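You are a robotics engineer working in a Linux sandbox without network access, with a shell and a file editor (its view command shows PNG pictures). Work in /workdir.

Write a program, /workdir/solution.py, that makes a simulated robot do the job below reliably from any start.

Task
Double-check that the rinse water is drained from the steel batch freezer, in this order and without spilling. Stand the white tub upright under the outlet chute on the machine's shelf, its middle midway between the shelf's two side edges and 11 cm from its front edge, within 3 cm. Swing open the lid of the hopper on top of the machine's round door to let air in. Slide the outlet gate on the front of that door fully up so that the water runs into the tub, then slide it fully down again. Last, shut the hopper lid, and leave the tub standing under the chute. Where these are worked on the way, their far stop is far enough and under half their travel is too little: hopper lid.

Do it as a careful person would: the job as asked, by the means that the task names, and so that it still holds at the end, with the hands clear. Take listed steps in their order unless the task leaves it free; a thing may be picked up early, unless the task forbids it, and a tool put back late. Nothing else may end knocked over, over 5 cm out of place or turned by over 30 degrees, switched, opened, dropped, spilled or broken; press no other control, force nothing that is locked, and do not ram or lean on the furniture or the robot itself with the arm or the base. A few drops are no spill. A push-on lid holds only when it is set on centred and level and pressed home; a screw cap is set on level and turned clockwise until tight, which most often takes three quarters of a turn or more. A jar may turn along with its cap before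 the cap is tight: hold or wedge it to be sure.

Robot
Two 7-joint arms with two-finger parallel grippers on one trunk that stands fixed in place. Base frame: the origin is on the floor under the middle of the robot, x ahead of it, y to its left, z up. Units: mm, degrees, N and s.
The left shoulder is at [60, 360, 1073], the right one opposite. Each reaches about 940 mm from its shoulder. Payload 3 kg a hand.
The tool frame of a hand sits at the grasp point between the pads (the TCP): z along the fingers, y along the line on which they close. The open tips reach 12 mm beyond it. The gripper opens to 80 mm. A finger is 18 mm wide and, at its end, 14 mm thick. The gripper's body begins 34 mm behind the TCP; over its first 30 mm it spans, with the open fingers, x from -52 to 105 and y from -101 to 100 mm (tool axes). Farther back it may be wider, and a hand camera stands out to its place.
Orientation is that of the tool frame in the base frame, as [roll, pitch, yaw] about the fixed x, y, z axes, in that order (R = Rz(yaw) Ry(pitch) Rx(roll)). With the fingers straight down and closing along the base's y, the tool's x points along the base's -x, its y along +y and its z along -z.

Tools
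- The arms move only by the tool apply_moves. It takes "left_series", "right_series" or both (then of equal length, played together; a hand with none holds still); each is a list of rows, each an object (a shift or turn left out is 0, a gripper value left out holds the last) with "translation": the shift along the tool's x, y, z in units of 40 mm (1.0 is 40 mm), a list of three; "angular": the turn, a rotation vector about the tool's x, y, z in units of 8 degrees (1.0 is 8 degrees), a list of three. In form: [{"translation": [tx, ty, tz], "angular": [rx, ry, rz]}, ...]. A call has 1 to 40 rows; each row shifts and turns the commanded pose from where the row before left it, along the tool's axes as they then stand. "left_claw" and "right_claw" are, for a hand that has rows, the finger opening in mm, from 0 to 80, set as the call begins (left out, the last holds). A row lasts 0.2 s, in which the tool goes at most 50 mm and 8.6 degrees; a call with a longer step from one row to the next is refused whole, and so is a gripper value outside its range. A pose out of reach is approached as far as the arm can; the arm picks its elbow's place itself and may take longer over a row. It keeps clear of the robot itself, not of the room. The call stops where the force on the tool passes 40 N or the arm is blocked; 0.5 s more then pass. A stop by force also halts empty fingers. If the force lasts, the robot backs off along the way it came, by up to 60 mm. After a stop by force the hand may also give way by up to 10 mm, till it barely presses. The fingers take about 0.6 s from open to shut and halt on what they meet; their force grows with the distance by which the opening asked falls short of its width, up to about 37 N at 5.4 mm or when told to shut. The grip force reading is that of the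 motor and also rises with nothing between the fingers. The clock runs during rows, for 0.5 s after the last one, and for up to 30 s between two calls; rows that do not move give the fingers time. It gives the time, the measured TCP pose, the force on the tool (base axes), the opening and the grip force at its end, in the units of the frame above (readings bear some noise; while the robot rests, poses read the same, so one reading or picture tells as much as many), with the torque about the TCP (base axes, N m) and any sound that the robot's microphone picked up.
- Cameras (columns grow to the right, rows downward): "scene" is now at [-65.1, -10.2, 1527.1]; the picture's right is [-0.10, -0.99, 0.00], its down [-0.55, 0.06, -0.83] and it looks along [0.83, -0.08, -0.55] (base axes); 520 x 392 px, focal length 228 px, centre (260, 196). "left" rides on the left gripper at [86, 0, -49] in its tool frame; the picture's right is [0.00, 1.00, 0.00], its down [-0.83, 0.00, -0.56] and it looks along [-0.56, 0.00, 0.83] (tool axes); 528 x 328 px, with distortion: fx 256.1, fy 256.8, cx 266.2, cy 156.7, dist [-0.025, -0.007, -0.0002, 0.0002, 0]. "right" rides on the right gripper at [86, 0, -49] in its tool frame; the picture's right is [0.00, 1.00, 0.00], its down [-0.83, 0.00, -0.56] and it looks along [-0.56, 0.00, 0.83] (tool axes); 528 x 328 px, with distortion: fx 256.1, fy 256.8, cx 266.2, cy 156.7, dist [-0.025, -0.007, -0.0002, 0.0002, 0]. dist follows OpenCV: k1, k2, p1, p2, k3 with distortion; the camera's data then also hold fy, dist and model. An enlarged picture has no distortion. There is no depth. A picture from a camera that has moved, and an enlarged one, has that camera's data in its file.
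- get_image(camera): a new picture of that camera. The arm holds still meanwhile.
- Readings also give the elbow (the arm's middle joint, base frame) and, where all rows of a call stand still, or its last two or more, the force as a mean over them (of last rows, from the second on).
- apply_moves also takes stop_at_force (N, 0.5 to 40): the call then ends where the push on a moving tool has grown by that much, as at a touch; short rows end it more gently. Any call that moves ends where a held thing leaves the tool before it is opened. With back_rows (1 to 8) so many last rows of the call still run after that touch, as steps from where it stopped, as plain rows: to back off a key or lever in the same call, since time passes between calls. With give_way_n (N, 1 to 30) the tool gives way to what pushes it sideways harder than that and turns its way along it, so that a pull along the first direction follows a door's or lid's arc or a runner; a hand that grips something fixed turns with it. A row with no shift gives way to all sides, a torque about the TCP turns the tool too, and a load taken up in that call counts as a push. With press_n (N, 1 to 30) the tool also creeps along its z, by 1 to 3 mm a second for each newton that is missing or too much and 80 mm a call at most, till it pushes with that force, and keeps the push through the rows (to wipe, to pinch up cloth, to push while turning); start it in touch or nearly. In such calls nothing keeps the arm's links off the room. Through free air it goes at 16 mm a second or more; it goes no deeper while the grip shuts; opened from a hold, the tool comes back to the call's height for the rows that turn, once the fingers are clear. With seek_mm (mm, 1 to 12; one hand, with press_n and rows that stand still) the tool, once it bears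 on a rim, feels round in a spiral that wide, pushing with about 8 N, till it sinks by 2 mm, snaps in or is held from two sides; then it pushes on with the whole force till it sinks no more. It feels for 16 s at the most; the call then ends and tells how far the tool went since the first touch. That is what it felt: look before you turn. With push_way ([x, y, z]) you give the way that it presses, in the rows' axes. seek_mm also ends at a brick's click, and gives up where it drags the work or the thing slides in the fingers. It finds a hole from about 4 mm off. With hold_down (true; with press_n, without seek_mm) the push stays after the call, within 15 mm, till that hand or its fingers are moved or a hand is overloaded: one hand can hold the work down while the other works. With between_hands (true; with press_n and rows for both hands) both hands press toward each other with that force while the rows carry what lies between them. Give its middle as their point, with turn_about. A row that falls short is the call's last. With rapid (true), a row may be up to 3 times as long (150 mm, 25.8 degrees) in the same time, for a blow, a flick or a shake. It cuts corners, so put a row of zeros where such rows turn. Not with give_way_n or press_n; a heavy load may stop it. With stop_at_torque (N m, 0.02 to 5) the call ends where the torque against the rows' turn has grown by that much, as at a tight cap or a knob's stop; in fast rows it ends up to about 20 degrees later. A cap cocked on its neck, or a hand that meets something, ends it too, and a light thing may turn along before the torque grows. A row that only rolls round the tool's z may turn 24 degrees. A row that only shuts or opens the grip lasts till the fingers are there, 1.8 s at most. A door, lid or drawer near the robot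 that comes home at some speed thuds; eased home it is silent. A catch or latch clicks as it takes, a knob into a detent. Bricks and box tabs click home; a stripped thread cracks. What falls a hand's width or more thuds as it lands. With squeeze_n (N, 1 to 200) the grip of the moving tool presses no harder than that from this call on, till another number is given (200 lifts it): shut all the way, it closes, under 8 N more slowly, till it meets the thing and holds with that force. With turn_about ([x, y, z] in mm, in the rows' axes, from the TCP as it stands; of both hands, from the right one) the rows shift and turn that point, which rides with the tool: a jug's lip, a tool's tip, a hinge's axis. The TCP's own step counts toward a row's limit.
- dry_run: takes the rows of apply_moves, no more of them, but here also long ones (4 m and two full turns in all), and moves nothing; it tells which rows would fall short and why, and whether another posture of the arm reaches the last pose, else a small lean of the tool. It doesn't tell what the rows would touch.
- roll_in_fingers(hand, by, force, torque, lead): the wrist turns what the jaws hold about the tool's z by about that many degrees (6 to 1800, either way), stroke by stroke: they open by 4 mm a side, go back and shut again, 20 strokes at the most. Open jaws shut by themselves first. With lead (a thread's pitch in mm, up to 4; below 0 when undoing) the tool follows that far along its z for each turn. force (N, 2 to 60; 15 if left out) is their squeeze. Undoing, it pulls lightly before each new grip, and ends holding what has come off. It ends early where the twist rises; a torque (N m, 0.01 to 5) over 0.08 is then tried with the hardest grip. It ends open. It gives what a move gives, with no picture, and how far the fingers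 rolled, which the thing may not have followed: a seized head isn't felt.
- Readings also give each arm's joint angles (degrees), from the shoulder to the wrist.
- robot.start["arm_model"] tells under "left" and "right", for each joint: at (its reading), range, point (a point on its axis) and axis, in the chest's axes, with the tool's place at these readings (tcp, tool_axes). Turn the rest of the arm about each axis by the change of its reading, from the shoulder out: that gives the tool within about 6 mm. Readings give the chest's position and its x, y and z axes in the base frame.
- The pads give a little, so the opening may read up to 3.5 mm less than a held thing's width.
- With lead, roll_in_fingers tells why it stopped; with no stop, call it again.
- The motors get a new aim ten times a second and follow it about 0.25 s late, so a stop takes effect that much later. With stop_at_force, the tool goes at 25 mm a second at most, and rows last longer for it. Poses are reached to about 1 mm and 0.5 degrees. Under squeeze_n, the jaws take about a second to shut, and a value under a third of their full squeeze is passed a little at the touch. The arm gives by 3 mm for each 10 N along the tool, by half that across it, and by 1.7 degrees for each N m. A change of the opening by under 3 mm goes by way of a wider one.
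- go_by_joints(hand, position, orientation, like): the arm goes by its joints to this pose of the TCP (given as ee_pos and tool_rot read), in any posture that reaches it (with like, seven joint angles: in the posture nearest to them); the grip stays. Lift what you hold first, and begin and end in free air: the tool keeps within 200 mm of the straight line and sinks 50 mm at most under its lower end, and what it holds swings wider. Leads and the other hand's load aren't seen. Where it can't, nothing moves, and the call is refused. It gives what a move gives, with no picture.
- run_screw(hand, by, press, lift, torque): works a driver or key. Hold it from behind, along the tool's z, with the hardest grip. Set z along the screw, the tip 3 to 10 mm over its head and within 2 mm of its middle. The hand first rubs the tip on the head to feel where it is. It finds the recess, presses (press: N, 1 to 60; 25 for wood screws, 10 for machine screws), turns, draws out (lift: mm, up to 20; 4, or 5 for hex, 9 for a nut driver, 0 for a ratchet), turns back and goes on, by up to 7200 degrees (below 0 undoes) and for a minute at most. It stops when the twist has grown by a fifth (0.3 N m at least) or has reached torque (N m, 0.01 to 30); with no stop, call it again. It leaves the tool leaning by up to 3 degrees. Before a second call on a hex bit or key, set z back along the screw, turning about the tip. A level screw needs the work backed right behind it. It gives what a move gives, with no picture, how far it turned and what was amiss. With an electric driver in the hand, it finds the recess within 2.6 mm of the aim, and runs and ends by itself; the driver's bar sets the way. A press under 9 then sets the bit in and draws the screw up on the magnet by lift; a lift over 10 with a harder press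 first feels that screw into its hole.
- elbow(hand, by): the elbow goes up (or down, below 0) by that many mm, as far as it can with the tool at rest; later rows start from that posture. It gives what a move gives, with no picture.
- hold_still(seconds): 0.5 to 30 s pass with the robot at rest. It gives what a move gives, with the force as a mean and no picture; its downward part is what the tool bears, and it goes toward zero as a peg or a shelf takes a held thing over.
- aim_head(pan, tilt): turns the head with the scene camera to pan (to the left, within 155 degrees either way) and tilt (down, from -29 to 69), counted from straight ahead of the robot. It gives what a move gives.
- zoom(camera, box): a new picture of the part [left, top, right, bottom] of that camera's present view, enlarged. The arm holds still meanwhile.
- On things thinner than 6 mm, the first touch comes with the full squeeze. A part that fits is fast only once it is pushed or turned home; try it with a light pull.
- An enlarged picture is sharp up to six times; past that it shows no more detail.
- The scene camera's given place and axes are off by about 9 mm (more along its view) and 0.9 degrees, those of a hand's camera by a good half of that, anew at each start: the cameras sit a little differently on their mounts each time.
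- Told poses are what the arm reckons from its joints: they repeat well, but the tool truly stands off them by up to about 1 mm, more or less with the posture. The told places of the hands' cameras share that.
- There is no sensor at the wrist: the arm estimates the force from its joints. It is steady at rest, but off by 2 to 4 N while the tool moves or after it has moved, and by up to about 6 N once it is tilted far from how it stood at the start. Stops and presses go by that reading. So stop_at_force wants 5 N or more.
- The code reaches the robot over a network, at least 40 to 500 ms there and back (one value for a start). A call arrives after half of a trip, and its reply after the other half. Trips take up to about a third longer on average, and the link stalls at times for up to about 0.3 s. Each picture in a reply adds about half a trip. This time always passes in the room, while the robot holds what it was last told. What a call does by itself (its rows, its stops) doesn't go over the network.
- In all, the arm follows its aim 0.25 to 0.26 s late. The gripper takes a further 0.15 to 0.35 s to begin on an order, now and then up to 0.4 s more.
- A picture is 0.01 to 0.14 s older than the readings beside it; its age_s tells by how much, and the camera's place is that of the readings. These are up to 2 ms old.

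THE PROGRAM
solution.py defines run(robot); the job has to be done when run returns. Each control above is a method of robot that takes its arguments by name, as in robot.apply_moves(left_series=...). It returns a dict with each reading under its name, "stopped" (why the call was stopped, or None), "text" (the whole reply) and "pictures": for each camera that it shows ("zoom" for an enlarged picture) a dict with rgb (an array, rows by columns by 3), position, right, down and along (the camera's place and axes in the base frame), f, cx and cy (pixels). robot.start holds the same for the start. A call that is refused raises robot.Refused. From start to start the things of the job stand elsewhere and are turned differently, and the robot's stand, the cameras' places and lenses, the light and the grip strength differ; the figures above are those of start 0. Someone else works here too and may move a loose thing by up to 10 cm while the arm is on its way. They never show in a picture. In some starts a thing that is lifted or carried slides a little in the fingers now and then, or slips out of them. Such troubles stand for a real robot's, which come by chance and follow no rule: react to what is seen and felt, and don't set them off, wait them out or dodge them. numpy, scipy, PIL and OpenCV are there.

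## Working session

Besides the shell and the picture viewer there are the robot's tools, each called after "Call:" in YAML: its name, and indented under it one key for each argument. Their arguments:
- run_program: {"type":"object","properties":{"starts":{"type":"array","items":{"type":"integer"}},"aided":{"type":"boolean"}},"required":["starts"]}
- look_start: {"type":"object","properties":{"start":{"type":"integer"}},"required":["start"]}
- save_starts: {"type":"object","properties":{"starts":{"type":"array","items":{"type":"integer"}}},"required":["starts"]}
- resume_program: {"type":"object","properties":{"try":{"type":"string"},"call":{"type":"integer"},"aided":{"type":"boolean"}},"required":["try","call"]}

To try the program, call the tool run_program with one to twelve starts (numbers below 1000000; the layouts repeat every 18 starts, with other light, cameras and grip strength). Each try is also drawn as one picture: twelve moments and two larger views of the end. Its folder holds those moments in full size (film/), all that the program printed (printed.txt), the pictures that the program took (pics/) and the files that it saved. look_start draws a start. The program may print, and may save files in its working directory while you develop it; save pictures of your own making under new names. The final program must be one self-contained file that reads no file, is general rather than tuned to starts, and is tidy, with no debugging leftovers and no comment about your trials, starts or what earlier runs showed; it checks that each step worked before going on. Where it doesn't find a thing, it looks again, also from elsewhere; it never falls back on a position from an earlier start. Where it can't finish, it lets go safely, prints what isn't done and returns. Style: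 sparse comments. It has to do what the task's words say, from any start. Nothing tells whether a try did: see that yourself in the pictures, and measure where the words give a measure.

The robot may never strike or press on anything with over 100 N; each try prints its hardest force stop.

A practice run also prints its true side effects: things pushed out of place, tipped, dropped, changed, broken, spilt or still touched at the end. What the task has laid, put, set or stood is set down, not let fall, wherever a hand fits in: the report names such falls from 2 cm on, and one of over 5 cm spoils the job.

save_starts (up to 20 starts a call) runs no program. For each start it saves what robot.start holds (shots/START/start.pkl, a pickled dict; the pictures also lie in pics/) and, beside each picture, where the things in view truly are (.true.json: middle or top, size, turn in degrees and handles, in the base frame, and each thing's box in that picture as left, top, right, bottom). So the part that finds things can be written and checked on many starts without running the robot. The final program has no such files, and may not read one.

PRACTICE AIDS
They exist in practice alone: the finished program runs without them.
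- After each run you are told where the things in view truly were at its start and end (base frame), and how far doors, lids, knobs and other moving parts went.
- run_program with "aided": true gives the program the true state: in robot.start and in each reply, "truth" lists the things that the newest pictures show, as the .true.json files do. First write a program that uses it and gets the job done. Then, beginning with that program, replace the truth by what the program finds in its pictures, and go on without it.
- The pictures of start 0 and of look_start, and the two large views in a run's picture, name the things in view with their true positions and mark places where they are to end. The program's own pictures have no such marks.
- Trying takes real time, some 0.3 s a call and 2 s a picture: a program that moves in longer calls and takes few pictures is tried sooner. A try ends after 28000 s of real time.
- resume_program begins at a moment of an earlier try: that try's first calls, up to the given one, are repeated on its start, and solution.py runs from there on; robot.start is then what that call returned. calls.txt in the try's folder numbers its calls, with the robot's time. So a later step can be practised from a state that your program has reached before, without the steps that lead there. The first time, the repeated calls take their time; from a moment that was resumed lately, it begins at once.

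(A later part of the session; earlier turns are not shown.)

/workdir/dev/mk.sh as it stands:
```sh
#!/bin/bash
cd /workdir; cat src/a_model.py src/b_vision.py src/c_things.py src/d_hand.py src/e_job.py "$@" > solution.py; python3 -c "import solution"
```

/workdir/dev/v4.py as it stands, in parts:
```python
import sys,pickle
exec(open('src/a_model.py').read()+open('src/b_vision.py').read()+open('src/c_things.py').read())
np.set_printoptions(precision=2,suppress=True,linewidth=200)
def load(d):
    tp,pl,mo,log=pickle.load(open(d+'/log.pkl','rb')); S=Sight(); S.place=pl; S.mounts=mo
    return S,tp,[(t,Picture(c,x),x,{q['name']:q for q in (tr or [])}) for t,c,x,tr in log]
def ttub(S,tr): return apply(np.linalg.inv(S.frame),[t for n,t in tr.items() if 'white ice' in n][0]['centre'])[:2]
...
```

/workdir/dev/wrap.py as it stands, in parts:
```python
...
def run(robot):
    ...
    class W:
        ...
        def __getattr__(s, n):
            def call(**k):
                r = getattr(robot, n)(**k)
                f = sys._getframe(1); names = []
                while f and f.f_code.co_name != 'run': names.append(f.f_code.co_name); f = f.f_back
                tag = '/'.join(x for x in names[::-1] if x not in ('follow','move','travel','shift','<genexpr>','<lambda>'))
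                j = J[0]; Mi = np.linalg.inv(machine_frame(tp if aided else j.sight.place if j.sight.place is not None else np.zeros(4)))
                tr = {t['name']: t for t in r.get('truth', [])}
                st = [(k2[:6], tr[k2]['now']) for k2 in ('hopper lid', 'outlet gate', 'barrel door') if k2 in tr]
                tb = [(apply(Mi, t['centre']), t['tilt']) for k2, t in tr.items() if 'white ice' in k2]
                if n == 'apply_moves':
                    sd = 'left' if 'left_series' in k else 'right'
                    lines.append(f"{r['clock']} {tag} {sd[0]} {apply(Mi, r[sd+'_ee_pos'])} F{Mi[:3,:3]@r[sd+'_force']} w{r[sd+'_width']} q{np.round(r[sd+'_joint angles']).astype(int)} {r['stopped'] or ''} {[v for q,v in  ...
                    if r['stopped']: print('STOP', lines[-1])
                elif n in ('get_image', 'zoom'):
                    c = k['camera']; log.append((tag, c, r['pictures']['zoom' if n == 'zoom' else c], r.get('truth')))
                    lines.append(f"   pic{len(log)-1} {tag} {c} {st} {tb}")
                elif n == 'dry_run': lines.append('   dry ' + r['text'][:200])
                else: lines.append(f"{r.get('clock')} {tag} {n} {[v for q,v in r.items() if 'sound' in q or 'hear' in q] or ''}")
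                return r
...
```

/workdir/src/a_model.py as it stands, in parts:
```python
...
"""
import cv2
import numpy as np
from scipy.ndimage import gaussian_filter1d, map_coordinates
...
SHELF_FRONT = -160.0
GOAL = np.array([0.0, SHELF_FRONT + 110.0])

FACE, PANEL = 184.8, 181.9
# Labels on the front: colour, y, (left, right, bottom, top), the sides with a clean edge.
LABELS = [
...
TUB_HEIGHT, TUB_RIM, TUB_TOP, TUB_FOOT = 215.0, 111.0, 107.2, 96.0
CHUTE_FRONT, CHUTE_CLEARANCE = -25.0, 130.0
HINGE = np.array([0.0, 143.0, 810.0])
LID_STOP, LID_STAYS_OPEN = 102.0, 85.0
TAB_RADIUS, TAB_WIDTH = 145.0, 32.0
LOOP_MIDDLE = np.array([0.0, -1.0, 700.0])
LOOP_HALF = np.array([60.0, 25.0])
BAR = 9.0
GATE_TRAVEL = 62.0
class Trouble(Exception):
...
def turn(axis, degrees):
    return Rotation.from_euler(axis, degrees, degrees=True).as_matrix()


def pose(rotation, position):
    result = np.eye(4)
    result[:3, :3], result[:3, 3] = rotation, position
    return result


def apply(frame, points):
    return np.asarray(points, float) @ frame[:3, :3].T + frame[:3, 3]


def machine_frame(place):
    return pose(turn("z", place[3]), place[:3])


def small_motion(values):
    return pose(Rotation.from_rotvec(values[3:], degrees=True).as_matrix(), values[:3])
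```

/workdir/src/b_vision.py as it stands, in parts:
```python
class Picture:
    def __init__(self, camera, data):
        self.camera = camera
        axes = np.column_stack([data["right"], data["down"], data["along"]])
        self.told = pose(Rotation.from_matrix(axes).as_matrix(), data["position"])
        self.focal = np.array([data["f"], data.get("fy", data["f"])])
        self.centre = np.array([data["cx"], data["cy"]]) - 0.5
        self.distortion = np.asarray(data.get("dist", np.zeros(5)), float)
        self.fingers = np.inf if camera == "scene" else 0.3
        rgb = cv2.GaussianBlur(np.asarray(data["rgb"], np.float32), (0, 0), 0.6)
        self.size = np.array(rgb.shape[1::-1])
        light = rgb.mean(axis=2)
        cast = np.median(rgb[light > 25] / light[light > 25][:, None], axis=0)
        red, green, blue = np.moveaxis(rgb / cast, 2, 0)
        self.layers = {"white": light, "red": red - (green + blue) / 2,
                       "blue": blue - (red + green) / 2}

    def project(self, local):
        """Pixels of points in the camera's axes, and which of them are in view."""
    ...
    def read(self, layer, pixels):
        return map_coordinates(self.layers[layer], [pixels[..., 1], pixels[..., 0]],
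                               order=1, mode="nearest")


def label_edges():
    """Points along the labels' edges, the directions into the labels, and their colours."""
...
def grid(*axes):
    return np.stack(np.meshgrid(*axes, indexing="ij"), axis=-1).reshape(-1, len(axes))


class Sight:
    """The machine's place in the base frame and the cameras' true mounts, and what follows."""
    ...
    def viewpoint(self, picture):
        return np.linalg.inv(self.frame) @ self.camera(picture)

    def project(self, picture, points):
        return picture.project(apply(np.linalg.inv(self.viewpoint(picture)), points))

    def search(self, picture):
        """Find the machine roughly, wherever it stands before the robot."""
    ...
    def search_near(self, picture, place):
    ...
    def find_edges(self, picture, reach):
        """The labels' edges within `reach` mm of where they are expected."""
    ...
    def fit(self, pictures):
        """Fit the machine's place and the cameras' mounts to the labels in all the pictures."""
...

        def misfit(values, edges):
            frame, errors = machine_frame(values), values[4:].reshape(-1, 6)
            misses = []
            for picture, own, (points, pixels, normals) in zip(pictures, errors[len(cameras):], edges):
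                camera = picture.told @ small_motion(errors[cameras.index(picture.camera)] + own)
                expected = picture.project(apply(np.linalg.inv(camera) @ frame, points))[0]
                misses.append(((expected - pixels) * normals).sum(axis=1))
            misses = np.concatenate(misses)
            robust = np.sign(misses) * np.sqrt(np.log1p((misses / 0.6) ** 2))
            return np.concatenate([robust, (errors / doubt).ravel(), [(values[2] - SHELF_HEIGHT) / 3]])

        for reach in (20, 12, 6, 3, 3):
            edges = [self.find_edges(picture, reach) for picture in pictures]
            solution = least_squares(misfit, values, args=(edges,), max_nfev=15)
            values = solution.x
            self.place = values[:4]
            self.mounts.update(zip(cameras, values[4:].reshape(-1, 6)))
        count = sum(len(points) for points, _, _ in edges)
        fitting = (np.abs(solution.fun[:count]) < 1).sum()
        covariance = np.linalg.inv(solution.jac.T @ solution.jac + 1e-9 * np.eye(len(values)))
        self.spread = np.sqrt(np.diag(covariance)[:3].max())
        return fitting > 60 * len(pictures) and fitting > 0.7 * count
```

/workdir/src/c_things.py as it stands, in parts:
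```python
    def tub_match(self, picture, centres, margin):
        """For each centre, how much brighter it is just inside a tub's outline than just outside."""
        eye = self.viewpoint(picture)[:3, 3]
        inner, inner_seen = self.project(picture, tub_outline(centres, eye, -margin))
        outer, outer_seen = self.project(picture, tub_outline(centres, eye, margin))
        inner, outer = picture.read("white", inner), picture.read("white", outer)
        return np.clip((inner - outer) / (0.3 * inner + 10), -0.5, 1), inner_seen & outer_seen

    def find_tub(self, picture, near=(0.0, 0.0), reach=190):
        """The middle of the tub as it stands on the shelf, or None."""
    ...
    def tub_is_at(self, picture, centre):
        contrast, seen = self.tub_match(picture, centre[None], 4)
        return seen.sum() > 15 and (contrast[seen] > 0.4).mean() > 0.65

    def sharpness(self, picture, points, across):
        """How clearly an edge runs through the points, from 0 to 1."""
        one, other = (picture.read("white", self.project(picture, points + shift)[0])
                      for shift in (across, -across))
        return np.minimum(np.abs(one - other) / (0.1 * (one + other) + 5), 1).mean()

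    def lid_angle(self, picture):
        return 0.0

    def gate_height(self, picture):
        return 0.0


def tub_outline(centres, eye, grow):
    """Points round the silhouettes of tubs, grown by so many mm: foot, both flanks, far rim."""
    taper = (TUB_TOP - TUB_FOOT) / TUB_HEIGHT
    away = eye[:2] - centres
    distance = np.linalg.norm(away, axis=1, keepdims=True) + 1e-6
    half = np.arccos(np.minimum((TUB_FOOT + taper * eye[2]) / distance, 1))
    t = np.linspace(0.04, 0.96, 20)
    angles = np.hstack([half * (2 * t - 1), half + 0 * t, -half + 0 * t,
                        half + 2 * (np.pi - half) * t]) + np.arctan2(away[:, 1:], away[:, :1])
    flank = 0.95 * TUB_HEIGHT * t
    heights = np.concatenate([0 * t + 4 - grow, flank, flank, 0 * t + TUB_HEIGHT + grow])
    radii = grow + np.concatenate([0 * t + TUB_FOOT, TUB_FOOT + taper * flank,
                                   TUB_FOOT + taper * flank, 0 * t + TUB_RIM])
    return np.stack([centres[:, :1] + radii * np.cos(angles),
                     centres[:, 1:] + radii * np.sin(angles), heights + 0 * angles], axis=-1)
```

View /workdir/dev/a.png

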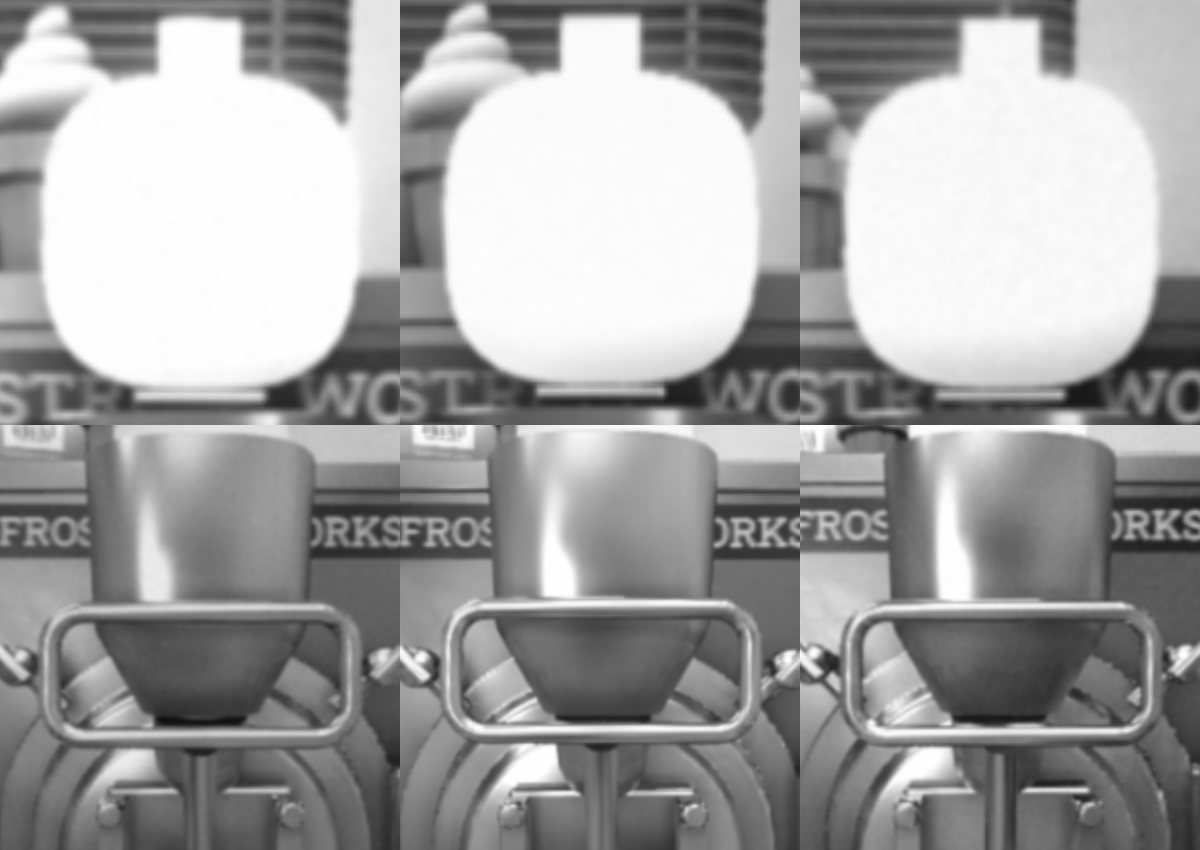

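```bash
cd /workdir && cat > dev/v5.py <<'E'
import sys
exec(open('dev/v4.py').read().split("if __name__")[0])
out=[]
for d in sys.argv[1:]:
    S,tp,P=load(d); print(S.mounts['scene'])
    t,p,x,tr=P[0]; im=cv2.resize(cv2.cvtColor(x['rgb'],cv2.COLOR_RGB2BGR),None,fx=3,fy=3,interpolation=cv2.INTER_CUBIC)
    pts=np.vstack([label_edges()[0],tub_outline(ttub(S,tr)[None],S.viewpoint(p)[:3,3],0)[0]])
    for u,v in S.project(p,pts)[0]: cv2.circle(im,(int(3*u+1.5),int(3*v+1.5)),1,(0,255,0),-1)
    print(len(S.find_edges(p,3)[0])); out.append(im[100:1100,400:1200])
cv2.imwrite('dev/a.png',np.hstack(out))
E
python3 dev/v5.py runs/013_start1{4,0}
```

```text
[-4.01 -6.82 11.05  1.39 -0.39 -0.57]
156
[-3.34 -0.28  8.5  -0.62 -0.43 -0.81]
259
```

View /workdir/dev/a.png

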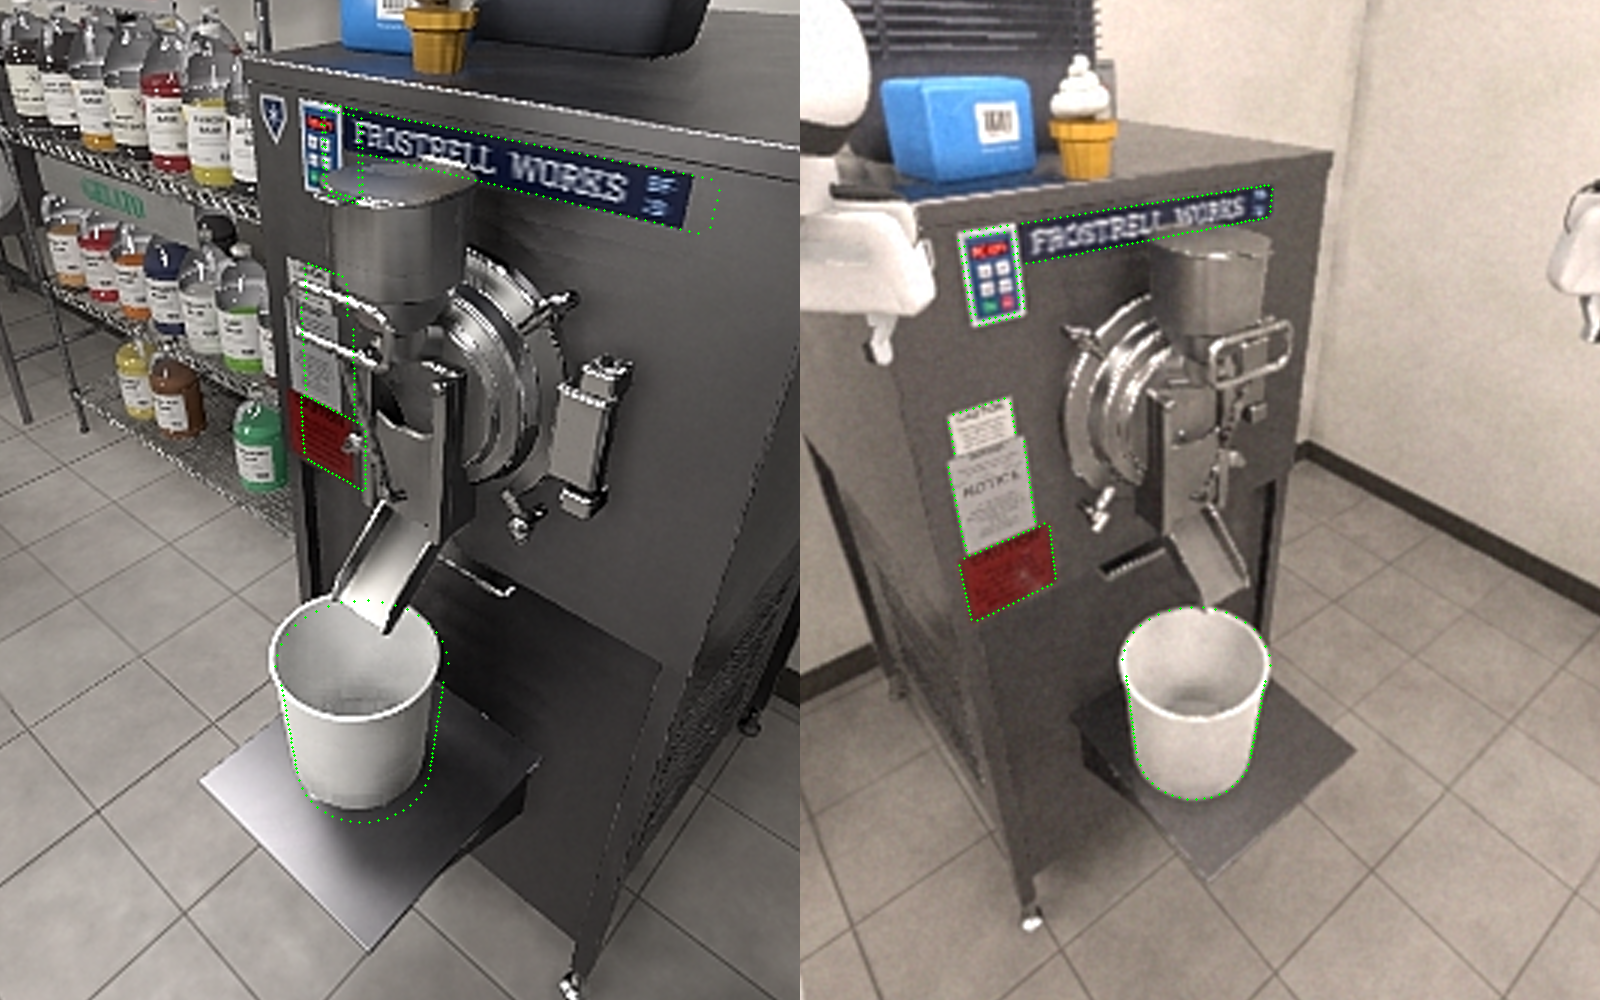

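```bash
cd /workdir && cat > dev/v6.py <<'E'
import sys
exec(open('dev/v4.py').read().split("if __name__")[0])
S,tp,P=load('runs/013_start14')
s=pickle.load(open('shots/14/start.pkl','rb'))
for p in (Picture('scene',s['pictures']['scene']),P[0][1]):
    T=Sight(); T.search(p); print(T.place-tp); T.fit([p]); print(T.place-tp,T.mounts)
    print(p.told[:3].round(3),p.centre,p.focal)
print({k:v for k,v in P[0][2].items() if k!='rgb'})
print({k:v for k,v in [x for t,p,x,tr in P if t=='drain/zoom'][0].items() if k!='rgb'})
E
python3 dev/v6.py; head -5 runs/013_start14/calls.txt; head -4 runs/013_start14/trace.txt | cut -c1-150; P=runs/013_start14/pics; ls $P | head -12
```

```text
[-16.88  27.88 -12.    -3.  ]
[-16.3   10.36  -2.66   0.15] {'scene': array([  0.  ,  -6.64, -10.7 ,   0.24,  -0.21,   0.36])}
[[  -0.17   -0.49    0.85  -64.  ]
 [  -0.99    0.08   -0.14  -16.8 ]
 [   0.     -0.86   -0.5  1533.1 ]] [259.5 195.5] [264.3 264.3]
[-16.88  27.88 -12.    -3.  ]
[-16.64   9.15  -2.17   0.23] {'scene': array([  0.  ,  -5.02, -10.46,   0.31,  -0.23,   0.3 ])}
[[  -0.03   -0.6     0.8   -66.8 ]
 [  -1.      0.01   -0.02   -2.4 ]
 [  -0.     -0.8    -0.6  1521.4 ]] [259.5 195.5] [264.3 264.3]
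{'position': array([ -66.8,   -2.4, 1521.4]), 'right': array([-0.03, -1.  ,  0.  ]), 'down': array([-0.6 ,  0.02, -0.8 ]), 'along': array([ 0.8 , -0.02, -0.6 ]), 'f': 264.3, 'cx': 260.0, 'cy': 196.0, 'age_s': 0.026}
{'position': array([ -66.9,   -2.4, 1521.4]), 'right': array([-0.03, -1.  ,  0.  ]), 'down': array([-0.6 ,  0.02, -0.8 ]), 'along': array([ 0.8 , -0.02, -0.6 ]), 'f': 739.9, 'cx': 304.8, 'cy': -58.8, 'age_s': 0.04}
1 4.8 s aim_head
2 6.1 s hold_still
3 6.3 s get_image
4 7.8 s apply_moves
5 8.0 s dry_run
4.8 find_machine/look_from_head aim_head 
6.1 find_machine/look_from_head hold_still 
   pic0 find_machine/look_from_head scene [('hopper', -0.0), ('outlet', -0.0)] [(array([-36.1,  37.6, 108. ]), 0)]
7.8 find_machine/bring l [-227.3 -263.4  777. ] F[ 0.2 -0.6  0.5] w80.2 q[ 0 -6  0 90  0 95  0]   [('hopper', -0.0), ('outlet', -0.0)] [(array([-36.1,
000_left.json
000_left.png
000_right.json
000_right.png
000_scene.json
000_scene.png
004_scene.json
004_scene.png
010_left.json
010_left.png
014_left.json
014_left.png
```

```bash
cd /workdir && python3 - <<'E'
s=open('src/b_vision.py').read()
s=s.replace('''                       "blue": blue - (red + green) / 2}
''','''                       "blue": blue - (red + green) / 2}
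        self.edges = None
''')
s=s.replace('''        def misfit(values, edges):
            frame, errors = machine_frame(values), values[4:].reshape(-1, 6)
            misses = []
            for picture, own, (points, pixels, normals) in zip(pictures, errors[len(cameras):], edges):
''','''        def misfit(values):
            frame, errors = machine_frame(values), values[4:].reshape(-1, 6)
            misses = []
            for picture, own in zip(pictures, errors[len(cameras):]):
                points, pixels, normals = picture.edges
''')
s=s.replace('''        for reach in (20, 12, 6, 3, 3):
            edges = [self.find_edges(picture, reach) for picture in pictures]
            solution = least_squares(misfit, values, args=(edges,), max_nfev=15)
''','''        fresh = [picture for picture in pictures if picture.edges is None]
        for reach in (20, 12, 6, 3, 3):
            for picture in fresh if reach > 3 else pictures:
                picture.edges = self.find_edges(picture, reach)
            solution = least_squares(misfit, values, max_nfev=15)
''')
s=s.replace("count = sum(len(points) for points, _, _ in edges)","count = sum(len(picture.edges[0]) for picture in pictures)")
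open('src/b_vision.py','w').write(s)
s=open('src/c_things.py').read()
a=s.index('    def sharpness'); b=s.index('\n\ndef tub_outline')
s=s[:a]+'''    def lid_angle(self, picture):
        """How far the lid stands open; 0 where no raised lid shows, as it then lies shut."""
        angles = np.arange(60, LID_STOP + 1, 1.5)
        scores = []
        for angle in angles:
            inner, outer = (picture.read("white", self.project(picture, lid_outline(angle, grow))[0])
                            for grow in (-2.5, 2.5))
            scores.append(np.minimum(np.abs(inner - outer) / (0.1 * (inner + outer) + 5), 1).mean())
        self.dbg = np.array(scores)
        return angles[np.argmax(scores)] if max(scores) > 0.6 else 0.0

    def gate_height(self, picture):
        """How far the gate stands up, from the glint along the two level bars of its loop."""
        heights = np.arange(-6, GATE_TRAVEL + 7, 1.0)
        offsets = grid(heights, [-LOOP_HALF[1], LOOP_HALF[1]], [-3.5, 0, 3.5], np.arange(-44, 45, 2.0))
        points = LOOP_MIDDLE + np.column_stack([offsets[:, 3], 0 * offsets[:, 0],
                                                offsets[:, :3].sum(axis=1)])
        light = picture.read("white", self.project(picture, points)[0]).reshape(len(heights), 2, 3, -1)
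        glint = (light[:, :, 1] - light[:, :, ::2].max(axis=2)) / (light.mean(axis=2) + 10)
        scores = np.median(glint, axis=2).min(axis=1)
        self.dbg = scores
        return heights[scores.argmax()] if scores.max() > 0.05 else None


def lid_outline(angle, grow):
    """Points round the raised lid and its tab, grown by so many mm."""
    bearing = np.radians(np.arange(-50, 72, 6.0))
    cos, sin = np.cos(bearing), np.sin(bearing)
    radius = grow + LID_HALF / (cos ** 3 + np.abs(sin) ** 3) ** (1 / 3)
    half = [*zip(radius * cos, LID_MIDDLE + radius * sin)]
    half += [(TAB_WIDTH / 2 + grow, out) for out in np.arange(TAB_END - 16, TAB_END - 3, 4)]
    half += [(x, TAB_END + grow) for x in (2, 6, 10)]
    flat = np.array([(side * x, -out, 0) for x, out in half for side in (-1, 1)])
    return HINGE + flat @ turn("x", -angle).T
'''+s[b:]
open('src/c_things.py','w').write(s)
s=open('src/a_model.py').read()
s=s.replace("TAB_RADIUS, TAB_WIDTH = 145.0, 32.0","LID_MIDDLE, LID_HALF = 68.0, 62.0\nTAB_RADIUS, TAB_END, TAB_WIDTH = 145.0, 153.0, 32.0")
open('src/a_model.py','w').write(s)
E
cat > dev/v7.py <<'E'
import sys,time
exec(open('dev/v4.py').read().split("if __name__")[0])
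np.set_printoptions(precision=2)
for d in sys.argv[1:]:
    S0,tp,P=load(d); t0=time.time()
    cal=[p for t,p,_,_ in P if t.startswith('find_machine')]
    S=Sight(); S.search(cal[0]); S.fit(cal[:1]); S.place=S.search_near(cal[1],S.place)[1]; S.fit(cal[:2]); ok=S.fit(cal)
    print(d,ok,turn('z',tp[3]).T@(S.place-tp)[:3],S.mounts['scene'],round(time.time()-t0,1))
    for t,p,x,tr in P:
        if t=='drain/zoom': c=S.find_tub(p,GOAL,120); print('  scene tub',None if c is None else c-ttub(S,tr))
        if 'lid_angle' in t: print('  lid',tr['hopper lid']['now'],S.lid_angle(p),S.dbg.max().round(2),S.dbg[-8:])
        if 'gate_height' in t: print('  gate',tr['outlet gate']['now'],S.gate_height(p),S.dbg[:13],S.dbg[13:].max().round(2))
E
python3 dev/v7.py runs/013_start1{4,0,1}
```

```text
runs/013_start14 True [ 1.32 -0.72 -0.27] [  2.57 -12.5   -1.42   0.45   0.21   0.49] 4.8
  lid -0.0 0.0 0.56 [0.46 0.44 0.41 0.45 0.42 0.44 0.42 0.47]
  lid 102.0 100.5 0.95 [0.73 0.74 0.81 0.84 0.83 0.86 0.95 0.94]
  gate -0.0 3.0 [-0.08 -0.28 -0.48 -0.69 -0.77 -0.75 -0.66  0.06  0.51  0.67  0.17 -0.57 -0.85] -0.02
  scene tub None
  gate 0.0 2.0 [-0.14 -0.36 -0.54 -0.73 -0.74 -0.8  -0.56  0.12  0.65  0.63  0.02 -0.67 -0.8 ] -0.02
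  lid -0.0 0.0 0.56 [0.46 0.35 0.4  0.43 0.44 0.42 0.48 0.48]
runs/013_start10 True [-1.33 -0.39  1.89] [-3.73  0.02  8.66 -0.59 -0.41 -0.83] 4.4
  lid -0.0 0.0 0.49 [0.4  0.43 0.44 0.44 0.45 0.42 0.48 0.36]
  lid 101.9 100.5 0.87 [0.69 0.74 0.78 0.78 0.86 0.84 0.87 0.86]
  gate -0.0 2.0 [-0.19 -0.36 -0.53 -0.69 -0.64 -0.58 -0.27  0.28  0.5   0.14 -0.43 -0.61 -0.61] -0.02
  scene tub [-1.31  0.69]
  gate 0.0 2.0 [-0.16 -0.31 -0.53 -0.66 -0.69 -0.63 -0.28  0.27  0.58  0.2  -0.43 -0.69 -0.63] -0.01
  lid -0.0 0.0 0.5 [0.46 0.47 0.36 0.47 0.45 0.48 0.48 0.49]
runs/013_start11 True [-0.16  0.76 -1.23] [-6.28 -0.57 -6.74 -0.02 -1.    0.5 ] 4.5
  lid -0.0 0.0 0.53 [0.49 0.47 0.48 0.5  0.51 0.51 0.42 0.52]
  lid 102.0 100.5 0.98 [0.82 0.79 0.87 0.9  0.89 0.89 0.98 0.97]
  gate -0.0 4.0 [-0.12 -0.12 -0.17 -0.26 -0.62 -0.7  -0.88 -0.7  -0.02  0.57  0.65  0.14 -0.63] -0.01
  scene tub [1.86 3.76]
  gate 0.0 4.0 [-0.13 -0.12 -0.16 -0.19 -0.59 -0.77 -0.98 -0.77 -0.13  0.5   0.65  0.17 -0.58] -0.02
  lid -0.0 0.0 0.52 [0.49 0.47 0.47 0.46 0.44 0.51 0.44 0.51]
```

```bash
cd /workdir && python3 - <<'E'
s=open('src/c_things.py').read()
s=s.replace('''            inner, outer = (picture.read("white", self.project(picture, lid_outline(angle, grow))[0])
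                            for grow in (-2.5, 2.5))
            scores.append(np.minimum(np.abs(inner - outer) / (0.1 * (inner + outer) + 5), 1).mean())
''','''            rings = np.array([lid_outline(angle, grow) for grow in (-7.5, -2.5, 2.5)])
            light = picture.read("white", self.project(picture, rings)[0])
            within, across = np.minimum(np.abs(np.diff(light, axis=0)) / (0.2 * light[1] + 5), 1)
            scores.append((across - within).mean())
''').replace("max(scores) > 0.6 else","max(scores) > 0.4 else")
s=s.replace("[-3.5, 0, 3.5]","[-1, 2.5, 6]")
open('src/c_things.py','w').write(s)
E
cat >> dev/v7.py <<'E'
        if t=='drain/zoom':
            c=ttub(S,tr); k,seen=S.tub_match(p,c[None],4); print(k.reshape(4,20).round(1))
E
python3 dev/v7.py runs/013_start1{4,0}
```

```text
runs/013_start14 True [ 1.32 -0.72 -0.27] [  2.57 -12.5   -1.42   0.45   0.21   0.49] 6.0
  lid -0.0 0.0 0.19 [-0.    0.03 -0.05  0.04 -0.04 -0.01 -0.    0.06]
  lid 102.0 102.0 0.8 [0.18 0.26 0.32 0.36 0.39 0.46 0.66 0.8 ]
  gate -0.0 0.0 [-0.55 -0.73 -0.78 -0.72 -0.37  0.3   0.65  0.55 -0.22 -0.67 -0.79 -0.48 -0.15] -0.01
  scene tub None
[[-0.  -0.2  0.   0.3  1.   1.   1.   1.   1.   1.   1.   1.   1.   1.   1.   1.   1.   1.   1.   1. ]
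 [ 1.   1.   1.   1.   0.9  0.7  0.5  0.2  0.1  0.2  0.2  0.2  0.2  0.2  1.   1.   1.   1.   0.2 -0.1]
 [ 0.   0.1  0.1  0.   0.1  0.1  0.1  0.2  0.2  0.3  0.3  0.4  0.4  0.4  0.4  0.4  0.6  0.7  1.   0.9]
 [ 1.   1.   1.   1.   1.   1.   1.   1.   1.   1.   1.   0.9  0.9  0.9  1.   1.   1.   1.   1.   1. ]]
  gate 0.0 0.0 [-0.66 -0.75 -0.81 -0.72 -0.19  0.49  0.71  0.41 -0.42 -0.78 -0.79 -0.43 -0.29] -0.02
  lid -0.0 0.0 0.19 [ 0.06 -0.08 -0.02  0.02 -0.02  0.    0.06  0.06]
runs/013_start10 True [-1.33 -0.39  1.89] [-3.73  0.02  8.66 -0.59 -0.41 -0.83] 5.5
  lid -0.0 0.0 0.09 [-0.03 -0.02  0.02 -0.03  0.02 -0.06  0.    0.03]
  lid 101.9 102.0 0.83 [0.27 0.33 0.39 0.41 0.5  0.54 0.71 0.83]
  gate -0.0 -1.0 [-0.65 -0.7  -0.59 -0.48  0.02  0.48  0.38 -0.16 -0.56 -0.62 -0.51 -0.2  -0.1 ] -0.02
  scene tub [-1.31  0.69]
[[1.  1.  1.  1.  1.  1.  1.  1.  1.  1.  1.  1.  1.  1.  1.  1.  1.  1.  1.  1. ]
 [1.  1.  1.  1.  1.  1.  1.  1.  1.  1.  1.  1.  1.  1.  1.  1.  1.  0.8 0.8 0.7]
 [1.  1.  1.  1.  1.  1.  1.  1.  1.  1.  1.  1.  1.  1.  1.  1.  1.  1.  1.  0.6]
 [0.8 0.7 0.7 0.7 0.7 0.8 0.8 0.9 1.  1.  1.  1.  1.  1.  1.  1.  1.  1.  1.  1. ]]
  gate 0.0 -1.0 [-0.64 -0.71 -0.68 -0.52 -0.02  0.53  0.46 -0.22 -0.64 -0.64 -0.57 -0.25 -0.23] -0.01
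  lid -0.0 0.0 0.1 [ 0.02  0.04 -0.08  0.02  0.04 -0.02  0.04  0.  ]
```

```bash
cd /workdir && python3 - <<'E'
s=open('src/c_things.py').read()
s=s.replace("(contrast[seen] > 0.4).mean() > 0.65","(contrast[seen] > 0.25).mean() > 0.6")
s=s.replace("        self.dbg = np.array(scores)\n","").replace("        self.dbg = scores\n","")
open('src/c_things.py','w').write(s)
E
cat > src/d_hand.py <<'E'


def facing(position, pitch, lean=0.0, yaw=0.0):
    """A hand that points into the machine and down by `pitch`, with its camera beneath."""
    level = np.column_stack([(0, 0, -1), (-1, 0, 0), (0, 1, 0)])
    return pose(turn("z", yaw) @ turn("y", lean) @ turn("x", -pitch) @ level, position)


def shifted(start, shift):
    return pose(start[:3, :3], start[:3, 3] + shift)


def behind(start, distance):
    return shifted(start, -distance * start[:3, 2])


def swing(first, last):
    return Rotation.from_matrix(first[:3, :3].T @ last[:3, :3]).as_rotvec(degrees=True)


def between(first, last, step):
    angles, shift = swing(first, last), last[:3, 3] - first[:3, 3]
    count = int(max(np.linalg.norm(shift) / step, np.linalg.norm(angles) / min(7, step))) + 1
    return [shifted(first @ small_motion(np.r_[0, 0, 0, angles * share]), shift * share)
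            for share in np.arange(1, count + 1) / count]


class Hand:
    """One arm, commanded and read in the machine's frame."""

    def __init__(self, robot, sight, side):
        self.robot, self.sight, self.side = robot, sight, side
        self.reply = robot.start
        self.home = self.commanded = self.measured()
        self.lens = np.linalg.inv(self.home) @ Picture(side, robot.start["pictures"][side]).told

    def reading(self, name):
        return self.reply[f"{self.side}_{name}"]

    def measured(self):
        return pose(turn("xyz", self.reading("tool_rot")), self.reading("ee_pos"))

    @property
    def position(self):
        return apply(np.linalg.inv(self.sight.frame), self.reading("ee_pos"))

    @property
    def aim(self):
        return np.linalg.inv(self.sight.frame) @ self.commanded

    @property
    def shoulder(self):
        start = self.robot.start
        point = np.add(start["chest position"], start["arm_model"][self.side]["point"][0])
        return apply(np.linalg.inv(self.sight.frame), point)

    def rows(self, poses):
        return [{"translation": (apply(np.linalg.inv(last), this[:3, 3]) / 40).tolist(),
                 "angular": (swing(last, this) / 8).tolist()}
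                for last, this in zip([self.aim] + poses, poses)]

    def reaches(self, poses):
        reply = self.robot.dry_run(**{f"{self.side}_series": self.rows(poses)})
        return f"{self.side} hand would fall short" not in reply

    def follow(self, poses, claw=None, **options):
        """Go through the poses; False if something stopped the hand."""
        if claw is not None:
            options[f"{self.side}_claw"] = claw
        for first in range(0, len(poses), 40):
            part = poses[first:first + 40]
            self.reply = self.robot.apply_moves(**{f"{self.side}_series": self.rows(part)}, **options)
            if self.reply["stopped"]:
                self.commanded = self.measured()
                return False
            self.commanded = self.sight.frame @ part[-1]
        return True

    def move(self, target, step=40, **options):
        return self.follow(between(self.aim, target, step), **options)

    def shift(self, shift, step, **options):
        return self.move(shifted(self.aim, shift), step, **options)

    def travel(self, *targets, **options):
        """Go through free air, making up for what a move falls short by."""
        for target in targets:
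            for _ in range(2):
                if not self.move(target, **options):
                    raise Trouble(f"the {self.side} arm met something ({self.reply['stopped']})")
                if (np.linalg.norm(self.position - target[:3, 3]) < 4
                        and np.linalg.norm(swing(self.measured(), self.commanded)) < 2):
                    break
                self.commanded = self.measured()

    def set_claw(self, width, **options):
        self.follow([self.aim] * 5, claw=width, **options)
        return self.reading("width")

    def look(self):
        self.robot.hold_still(seconds=0.5)
        return Picture(self.side, self.robot.get_image(camera=self.side)["pictures"][self.side])

    def looking(self, eye, target, roll):
        """The hand's pose that puts its camera at `eye`, looking at `target`."""
        along = np.subtract(target, eye) / np.linalg.norm(np.subtract(target, eye))
        right = np.cross((0, 0, 1), along) / np.linalg.norm(along[:2])
        axes = np.column_stack([right, np.cross(along, right), along]) @ turn("z", roll)
        return pose(axes, eye) @ np.linalg.inv(self.lens)

    def way_home(self):
        """A pose well before the machine's face, then the pose in which the hand began."""
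        home = np.linalg.inv(self.sight.frame) @ self.home
        return shifted(home, [0, min(0, FREE_AIR - home[1, 3]), 0]), home
E
cat > src/e_job.py <<'E'


# Where the hand's camera looks at the labels from: eye, target, roll.
SURVEY = [((140, -230, 860), (-40, 183, 700), -45), ((-60, -200, 920), (-80, 183, 700), 0),
          ((-260, -180, 760), (-60, 183, 700), 45), ((-80, -230, 600), (-100, 183, 620), 0)]
BEFORE_LID = facing([0, -150, 880], 30)
BEFORE_GATE = facing([0, -130, 760], 25)
MIDWAY = facing([-60, -200, 600], 60)
BEFORE_TUB = facing([-60, -170, 335], 70)


def tab_pose(angle, yaw):
    """The pose that pinches the side edges of the lid's tab."""
    tab = HINGE + turn("x", -angle) @ [0, -TAB_RADIUS, 0]
    return behind(facing(tab, 35 * max(0, 1 - angle / 100), yaw=yaw), 4)


def way_to_rim(centre, side, pitch):
    """Poses that lead past the chute to the tub's left (-1) or right (1) rim."""
    rim = side * centre[0] + TUB_TOP
    grasp = max(rim, CHUTE_CLEARANCE) if centre[1] > CHUTE_FRONT else rim
    wide = max(grasp + 10, CHUTE_CLEARANCE + 25)
    height = np.interp(pitch, [55, 75], [TUB_HEIGHT - 8, TUB_HEIGHT - 14])
    stages = [(wide, -130, 300, 75), (wide, centre[1], OVER_RIM + 4, 75),
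              (grasp + 8, centre[1], OVER_RIM, pitch), (grasp + 8, centre[1], height, pitch),
              (grasp, centre[1], height, pitch)]
    return [facing([side * x, y, z], tilt, 5 * side) for x, y, z, tilt in stages]


class Job:
    def __init__(self, robot):
        self.robot = robot
        self.sight = Sight()
        self.hands = [Hand(robot, self.sight, side) for side in ("left", "right")]
        self.hand = self.busy = self.scene = self.lid_plan = None
        self.drained = False

    def bring(self, hand):
        """Have this hand before the machine and the other one out of its way."""
        if self.busy is not hand:
            self.park()
            self.busy = hand
            hand.travel(hand.way_home()[0])
        return hand

    def park(self):
        if self.busy:
            self.busy.travel(*self.busy.way_home())
            self.busy = None

    def let_go(self):
        hand = self.busy
        if hand:
            hand.set_claw(min(80, hand.reading("width") + 20))
            hand.travel(behind(hand.aim, 50), step=5, stop_at_force=15)
            hand.travel(shifted(hand.aim, [0, min(0, FREE_AIR - hand.position[1]), 0]), stop_at_force=15)

    def look_from_head(self, pan, tilt):
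        self.robot.aim_head(pan=float(pan), tilt=float(tilt))
        self.robot.hold_still(seconds=0.5)
        return Picture("scene", self.robot.get_image(camera="scene")["pictures"]["scene"])

    def zoom(self, point, half):
        middle = self.sight.project(self.scene, np.array(point, float))[0]
        box = np.r_[np.maximum(middle - half, 0), np.minimum(middle + half, self.scene.size)]
        reply = self.robot.zoom(camera="scene", box=[int(edge) for edge in box])
        return Picture("scene", reply["pictures"]["zoom"])

    def find_machine(self):
        sight = self.sight
        picture = Picture("scene", self.robot.start["pictures"]["scene"])
        pans = [0, 40, -40]
        while not sight.search(picture):
            if not pans:
                raise Trouble("the machine is not in sight")
            picture = self.look_from_head(pans.pop(), 32)
        x, y, z = apply(sight.frame, [0, 100, 480]) - picture.told[:3, 3]
        self.scene = self.look_from_head(*np.degrees(np.arctan2([y, -z], [x, np.hypot(x, y)])))
        sight.place = sight.search_near(self.scene, sight.place)[1]
        sight.fit([self.scene])

    def measure_machine(self):
        sight = self.sight
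        hand = self.hand = self.bring(min(self.hands, key=lambda hand: abs(hand.shoulder[0])))
        pictures = [self.scene]
        for shift in ([0, 0, 0], [40, -30, -40]):
            for eye, target, roll in SURVEY:
                view = hand.looking(np.add(eye, shift), target, roll)
                if hand.reaches([view]):
                    hand.travel(view, claw=80)
                    pictures.append(hand.look())
                    if len(pictures) == 2:
                        sight.place = sight.search_near(pictures[-1], sight.place)[1]
                        sight.fit(pictures)
            if sight.fit(pictures) and sight.spread < 2:
                return
        raise Trouble("the machine's labels are not seen clearly")

    def locate_tub(self):
        for shift in ([0, 0, 0], [110, 0, 30], [-70, -20, 60]):
            self.hand.travel(shifted(BEFORE_TUB, shift))
            centre = self.sight.find_tub(self.hand.look())
            if centre is not None:
                return centre
        raise Trouble("no upright tub is seen on the shelf")

    def carry_tub(self, centre, sure):
        """One attempt to carry the tub to its goal by the rim."""
        hand = self.hand
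        side = 1 if centre[0] > 0 else -1
        pitch = 55 if centre[1] > CHUTE_FRONT else 70
        front, beside, *descent = way_to_rim(centre, side, pitch)
        hand.travel(front)
        if hand.move(beside, stop_at_force=10) and (sure or self.sight.tub_is_at(hand.look(), centre)):
            if (all(hand.move(stage, 5, stop_at_force=7) for stage in descent)
                    and 0.8 < hand.set_claw(0, squeeze_n=200) < 14):
                end = way_to_rim(GOAL, side, pitch)[-1]
                lifted = shifted(hand.aim, [0, 0, 12])
                ahead = shifted(lifted, [0, min(0, CHUTE_FRONT - centre[1]), 0])
                for stage in (lifted, ahead, shifted(end, [0, 0, 12]), end):
                    if not hand.move(stage, 5, stop_at_force=12):
                        break
            hand.set_claw(80)
            hand.shift([8 * side, 0, 0], 5)
            hand.shift([0, 0, max(0, OVER_RIM - hand.position[2])], 10)
        front, beside = way_to_rim(hand.position[:2] - [side * TUB_TOP, 0], side, pitch)[:2]
        hand.travel(beside, step=15)
        hand.travel(front)

    def place_tub(self, tolerance=12):
        self.bring(self.hand).travel(MIDWAY, claw=80)
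        centre, attempts = self.locate_tub(), 0
        unmoved = False
        while np.linalg.norm(centre - GOAL) > min(tolerance + 2 * attempts, TUB_TOLERANCE):
            if attempts == 8:
                raise Trouble("the tub could not be brought under the chute")
            self.carry_tub(centre, unmoved)
            before, centre = centre, self.locate_tub()
            unmoved = np.linalg.norm(centre - before) < 4
            attempts += 1
        self.hand.travel(MIDWAY)

    def check_tub(self):
        """Look from the head that the tub is still at its goal; in doubt, see to it by hand."""
        centre = self.sight.find_tub(self.zoom([*GOAL, 120], 70), GOAL, 120)
        if centre is None or np.linalg.norm(centre - GOAL) > TUB_TOLERANCE - 5:
            self.place_tub(TUB_TOLERANCE)

    def lid_angle(self):
        self.bring(self.hand).travel(BEFORE_LID, claw=80)
        return self.sight.lid_angle(self.hand.look())

    def plan_lid(self):
        """The hand and its yaw that get the lid farthest open, and how far."""
        other = next(hand for hand in self.hands if hand is not self.hand)
        for angle in np.arange(LID_STOP + 2, LID_STAYS_OPEN, -4):
            for hand, yaw in ((self.hand, 0), (self.hand, 10), (other, 12)):
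                if hand is other:
                    self.park()
                yaw *= np.sign(hand.shoulder[0])
                way = [hand.way_home()[0], behind(tab_pose(0, yaw), 120)]
                if hand.reaches(way + [tab_pose(part, yaw) for part in np.linspace(0, angle, 9)]):
                    return hand, yaw, angle - 1
        raise Trouble("the lid is out of reach")

    def swing_lid(self, start, end):
        """One attempt to swing the lid by its tab, easing it into its end."""
        hand, yaw, _ = self.lid_plan
        outside = behind(tab_pose(0, yaw), 120)
        self.bring(hand).travel(outside, behind(tab_pose(start, yaw), 60), claw=48)
        if (hand.move(tab_pose(start, yaw), 5, stop_at_force=8)
                and abs(hand.set_claw(0, squeeze_n=10) - TAB_WIDTH) < 6):
            arc = end + (start - end) * np.linspace(1, 0, 41)[1:] ** 1.6
            hand.follow([tab_pose(angle, yaw) for angle in arc])
        hand.set_claw(48)
        hand.travel(behind(hand.aim, 60), step=15)
        hand.travel(outside)

    def open_lid(self):
        angle = self.lid_angle()
        self.lid_plan = self.plan_lid()
        top = self.lid_plan[2]
        for _ in range(4):
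            self.swing_lid(angle and min(angle + 2, top), top)
            angle = self.lid_angle()
            if angle > top - 6:
                return
        if angle < LID_STAYS_OPEN:
            raise Trouble("the lid does not stay open")

    def shut_lid(self):
        for attempt in range(5):
            angle = self.lid_angle()
            if angle == 0:
                return
            if attempt < 4:
                self.swing_lid(min(angle + 3, self.lid_plan[2], LID_STOP), -0.7)
        raise Trouble("the lid is still open")

    def gate_height(self):
        for shift in ([0, 0, 0], [40, -20, 50], [-40, -20, -30]):
            self.bring(self.hand).travel(shifted(BEFORE_GATE, shift), claw=80)
            height = self.sight.gate_height(self.hand.look())
            if height is not None:
                return height if height > 5 else 0.0
        raise Trouble("the gate's handle is not seen")

    def slide_gate(self, way, end, rest):
        """Slide the held gate up (1) or down (-1) and ease it home; True if it met its stop."""
        hand = self.hand
        hand.shift([0, 0, way * max(0, way * (end - hand.position[2]) - 3)], 5)
        remaining, push = [], 0
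        while len(remaining) < 25 and push < 32 and hand.reading("width") > BAR / 2:
            hand.shift([0, 0, 2 * way], 0.7)
            remaining.append(way * (end - hand.position[2]))
            push = way * (rest - hand.reading("force")[2])
            if push > 17 and len(remaining) > 1 and remaining[-2] - remaining[-1] < 0.6 > remaining[-1] - 4:
                break
        hand.shift([0, 0, -way * 0.5 * max(0, push - 8)], 3)
        return push > 17 and remaining[-1] < 5

    def wait_for_water(self):
        """Wait until nothing stirs any more between the chute and the tub."""
        self.robot.hold_still(seconds=10)
        calm, last = 0, None
        for _ in range(20):
            now = self.zoom([*GOAL / 2, 240], 30).layers["white"]
            if last is not None:
                change = np.abs(now - last * np.median(now / (last + 1)))
                calm = calm + 1 if (change > 20 + 6 * np.median(change)).mean() < 3e-4 else 0
            if calm == 2:
                return
            last = now
            self.robot.hold_still(seconds=3)
        print("The water did not come to rest in time.")

    def work_gate(self, height):
        """One attempt at raising the gate, draining and lowering it; True if it is felt shut."""
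        hand = self.hand
        side = 1 if hand.side == "right" else -1
        bar = facing(LOOP_MIDDLE + [side * LOOP_HALF[0], 0, height], 25)
        hand.travel(BEFORE_GATE, behind(bar, 60), claw=30)
        hand.move(bar, 5, stop_at_force=8)
        rest, shut = hand.reading("force")[2], False
        if abs(hand.set_claw(0, squeeze_n=200) - BAR) < 4:
            bottom = hand.position[2] - height
            if not self.drained and self.slide_gate(1, bottom + GATE_TRAVEL, rest):
                self.wait_for_water()
                self.drained = True
            shut = hand.reading("width") > BAR / 2 and self.slide_gate(-1, bottom, rest)
        hand.set_claw(30)
        hand.travel(behind(hand.aim, 60), step=15)
        return shut

    def drain(self):
        height = self.gate_height()
        for _ in range(4):
            if height == 0 and not self.drained:
                self.check_tub()
            shut = self.work_gate(height)
            height = self.gate_height()
            if self.drained and shut and height == 0:
                return
        if not self.drained or height > 0:
            raise Trouble("the gate is not shut" if height else "the gate would not go fully up")

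    def finish(self):
        self.park()
        self.check_tub()
        self.park()


def run(robot):
    job = Job(robot)
    steps = [("find the machine", job.find_machine),
             ("measure its place", job.measure_machine),
             ("stand the tub under the chute", job.place_tub),
             ("open the hopper lid", job.open_lid),
             ("slide the gate up, drain the water, slide the gate down", job.drain),
             ("shut the hopper lid", job.shut_lid),
             ("leave the tub under the chute, with the hands clear", job.finish)]
    for number, (_, step) in enumerate(steps):
        try:
            step()
        except (Trouble, robot.Refused) as cause:
            with suppress(Trouble, robot.Refused):
                job.let_go()
            print(f"Stopped: {cause}. Not done:", "; ".join(name for name, _ in steps[number:]))
            return
    print("Done: the water is drained into the tub; gate and lid are shut.")
E
python3 - <<'E'
s=open('/workdir/src/a_model.py').read()
s=s.replace('"""\nimport cv2','"""\nfrom contextlib import suppress\n\nimport cv2')
s=s.replace("GOAL = np.array([0.0, SHELF_FRONT + 110.0])\n","GOAL = np.array([0.0, SHELF_FRONT + 110.0])\nTUB_TOLERANCE = 22.0\nFREE_AIR = -150.0\n")
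s=s.replace("CHUTE_FRONT, CHUTE","OVER_RIM = TUB_HEIGHT + 26\nCHUTE_FRONT, CHUTE")
open('/workdir/src/a_model.py','w').write(s)
s=open('/workdir/dev/wrap.py').read()
s=s.replace("if r['stopped']: print('STOP', lines[-1])","if r['stopped']: print('STOP', lines[-1][:200])\n                    if 'short' in r['text'].split('short white')[0]: lines.append('   SHORT '+str([v for q,v in r.items() if 'short' in q])[:200]); print(tag, lines[-1])")
open('/workdir/dev/wrap.py','w').write(s)
E
cat > dev/sum.py <<'E'
import sys,re,glob,numpy as np
for d in sys.argv[1:]:
    L=open(d+'/trace.txt').read().split('\n'); Q=[];F=[]
    for l in L:
        m=re.search(r'F\[([^\]]*)\] w\S+ q\[([^\]]*)\]',l)
        if m: Q.append([int(x) for x in m[2].split()]); F.append((round(float(np.linalg.norm([float(x) for x in m[1].split()])),1),l.split()[1].split('/')[-1]))
    Q=np.array(Q); tub=re.findall(r'array\(\[([^\]]*)\]',' '.join(L))
    print(d,'q6min',Q[:,5].min(),'q4',Q[:,3].min(),Q[:,3].max(),'Fmax',{n:max(f for f,k in F if k==n) for n in('carry_tub','swing_lid','slide_gate') if any(k==n for _,k in F)},'thud',[l.split()[1] for l in L if 'thud' in l],'grips',sum('carry_tub/set_claw' in l for l in L)//2,'looks',sum('locate_tub/look' in l and 'pic' in l for l in L),'water',sum('water/zoom' in l for l in L),'tub',tub[-1] if tub else '')
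E
dev/mk.sh dev/wrap.py
```

```text
(no output)
```

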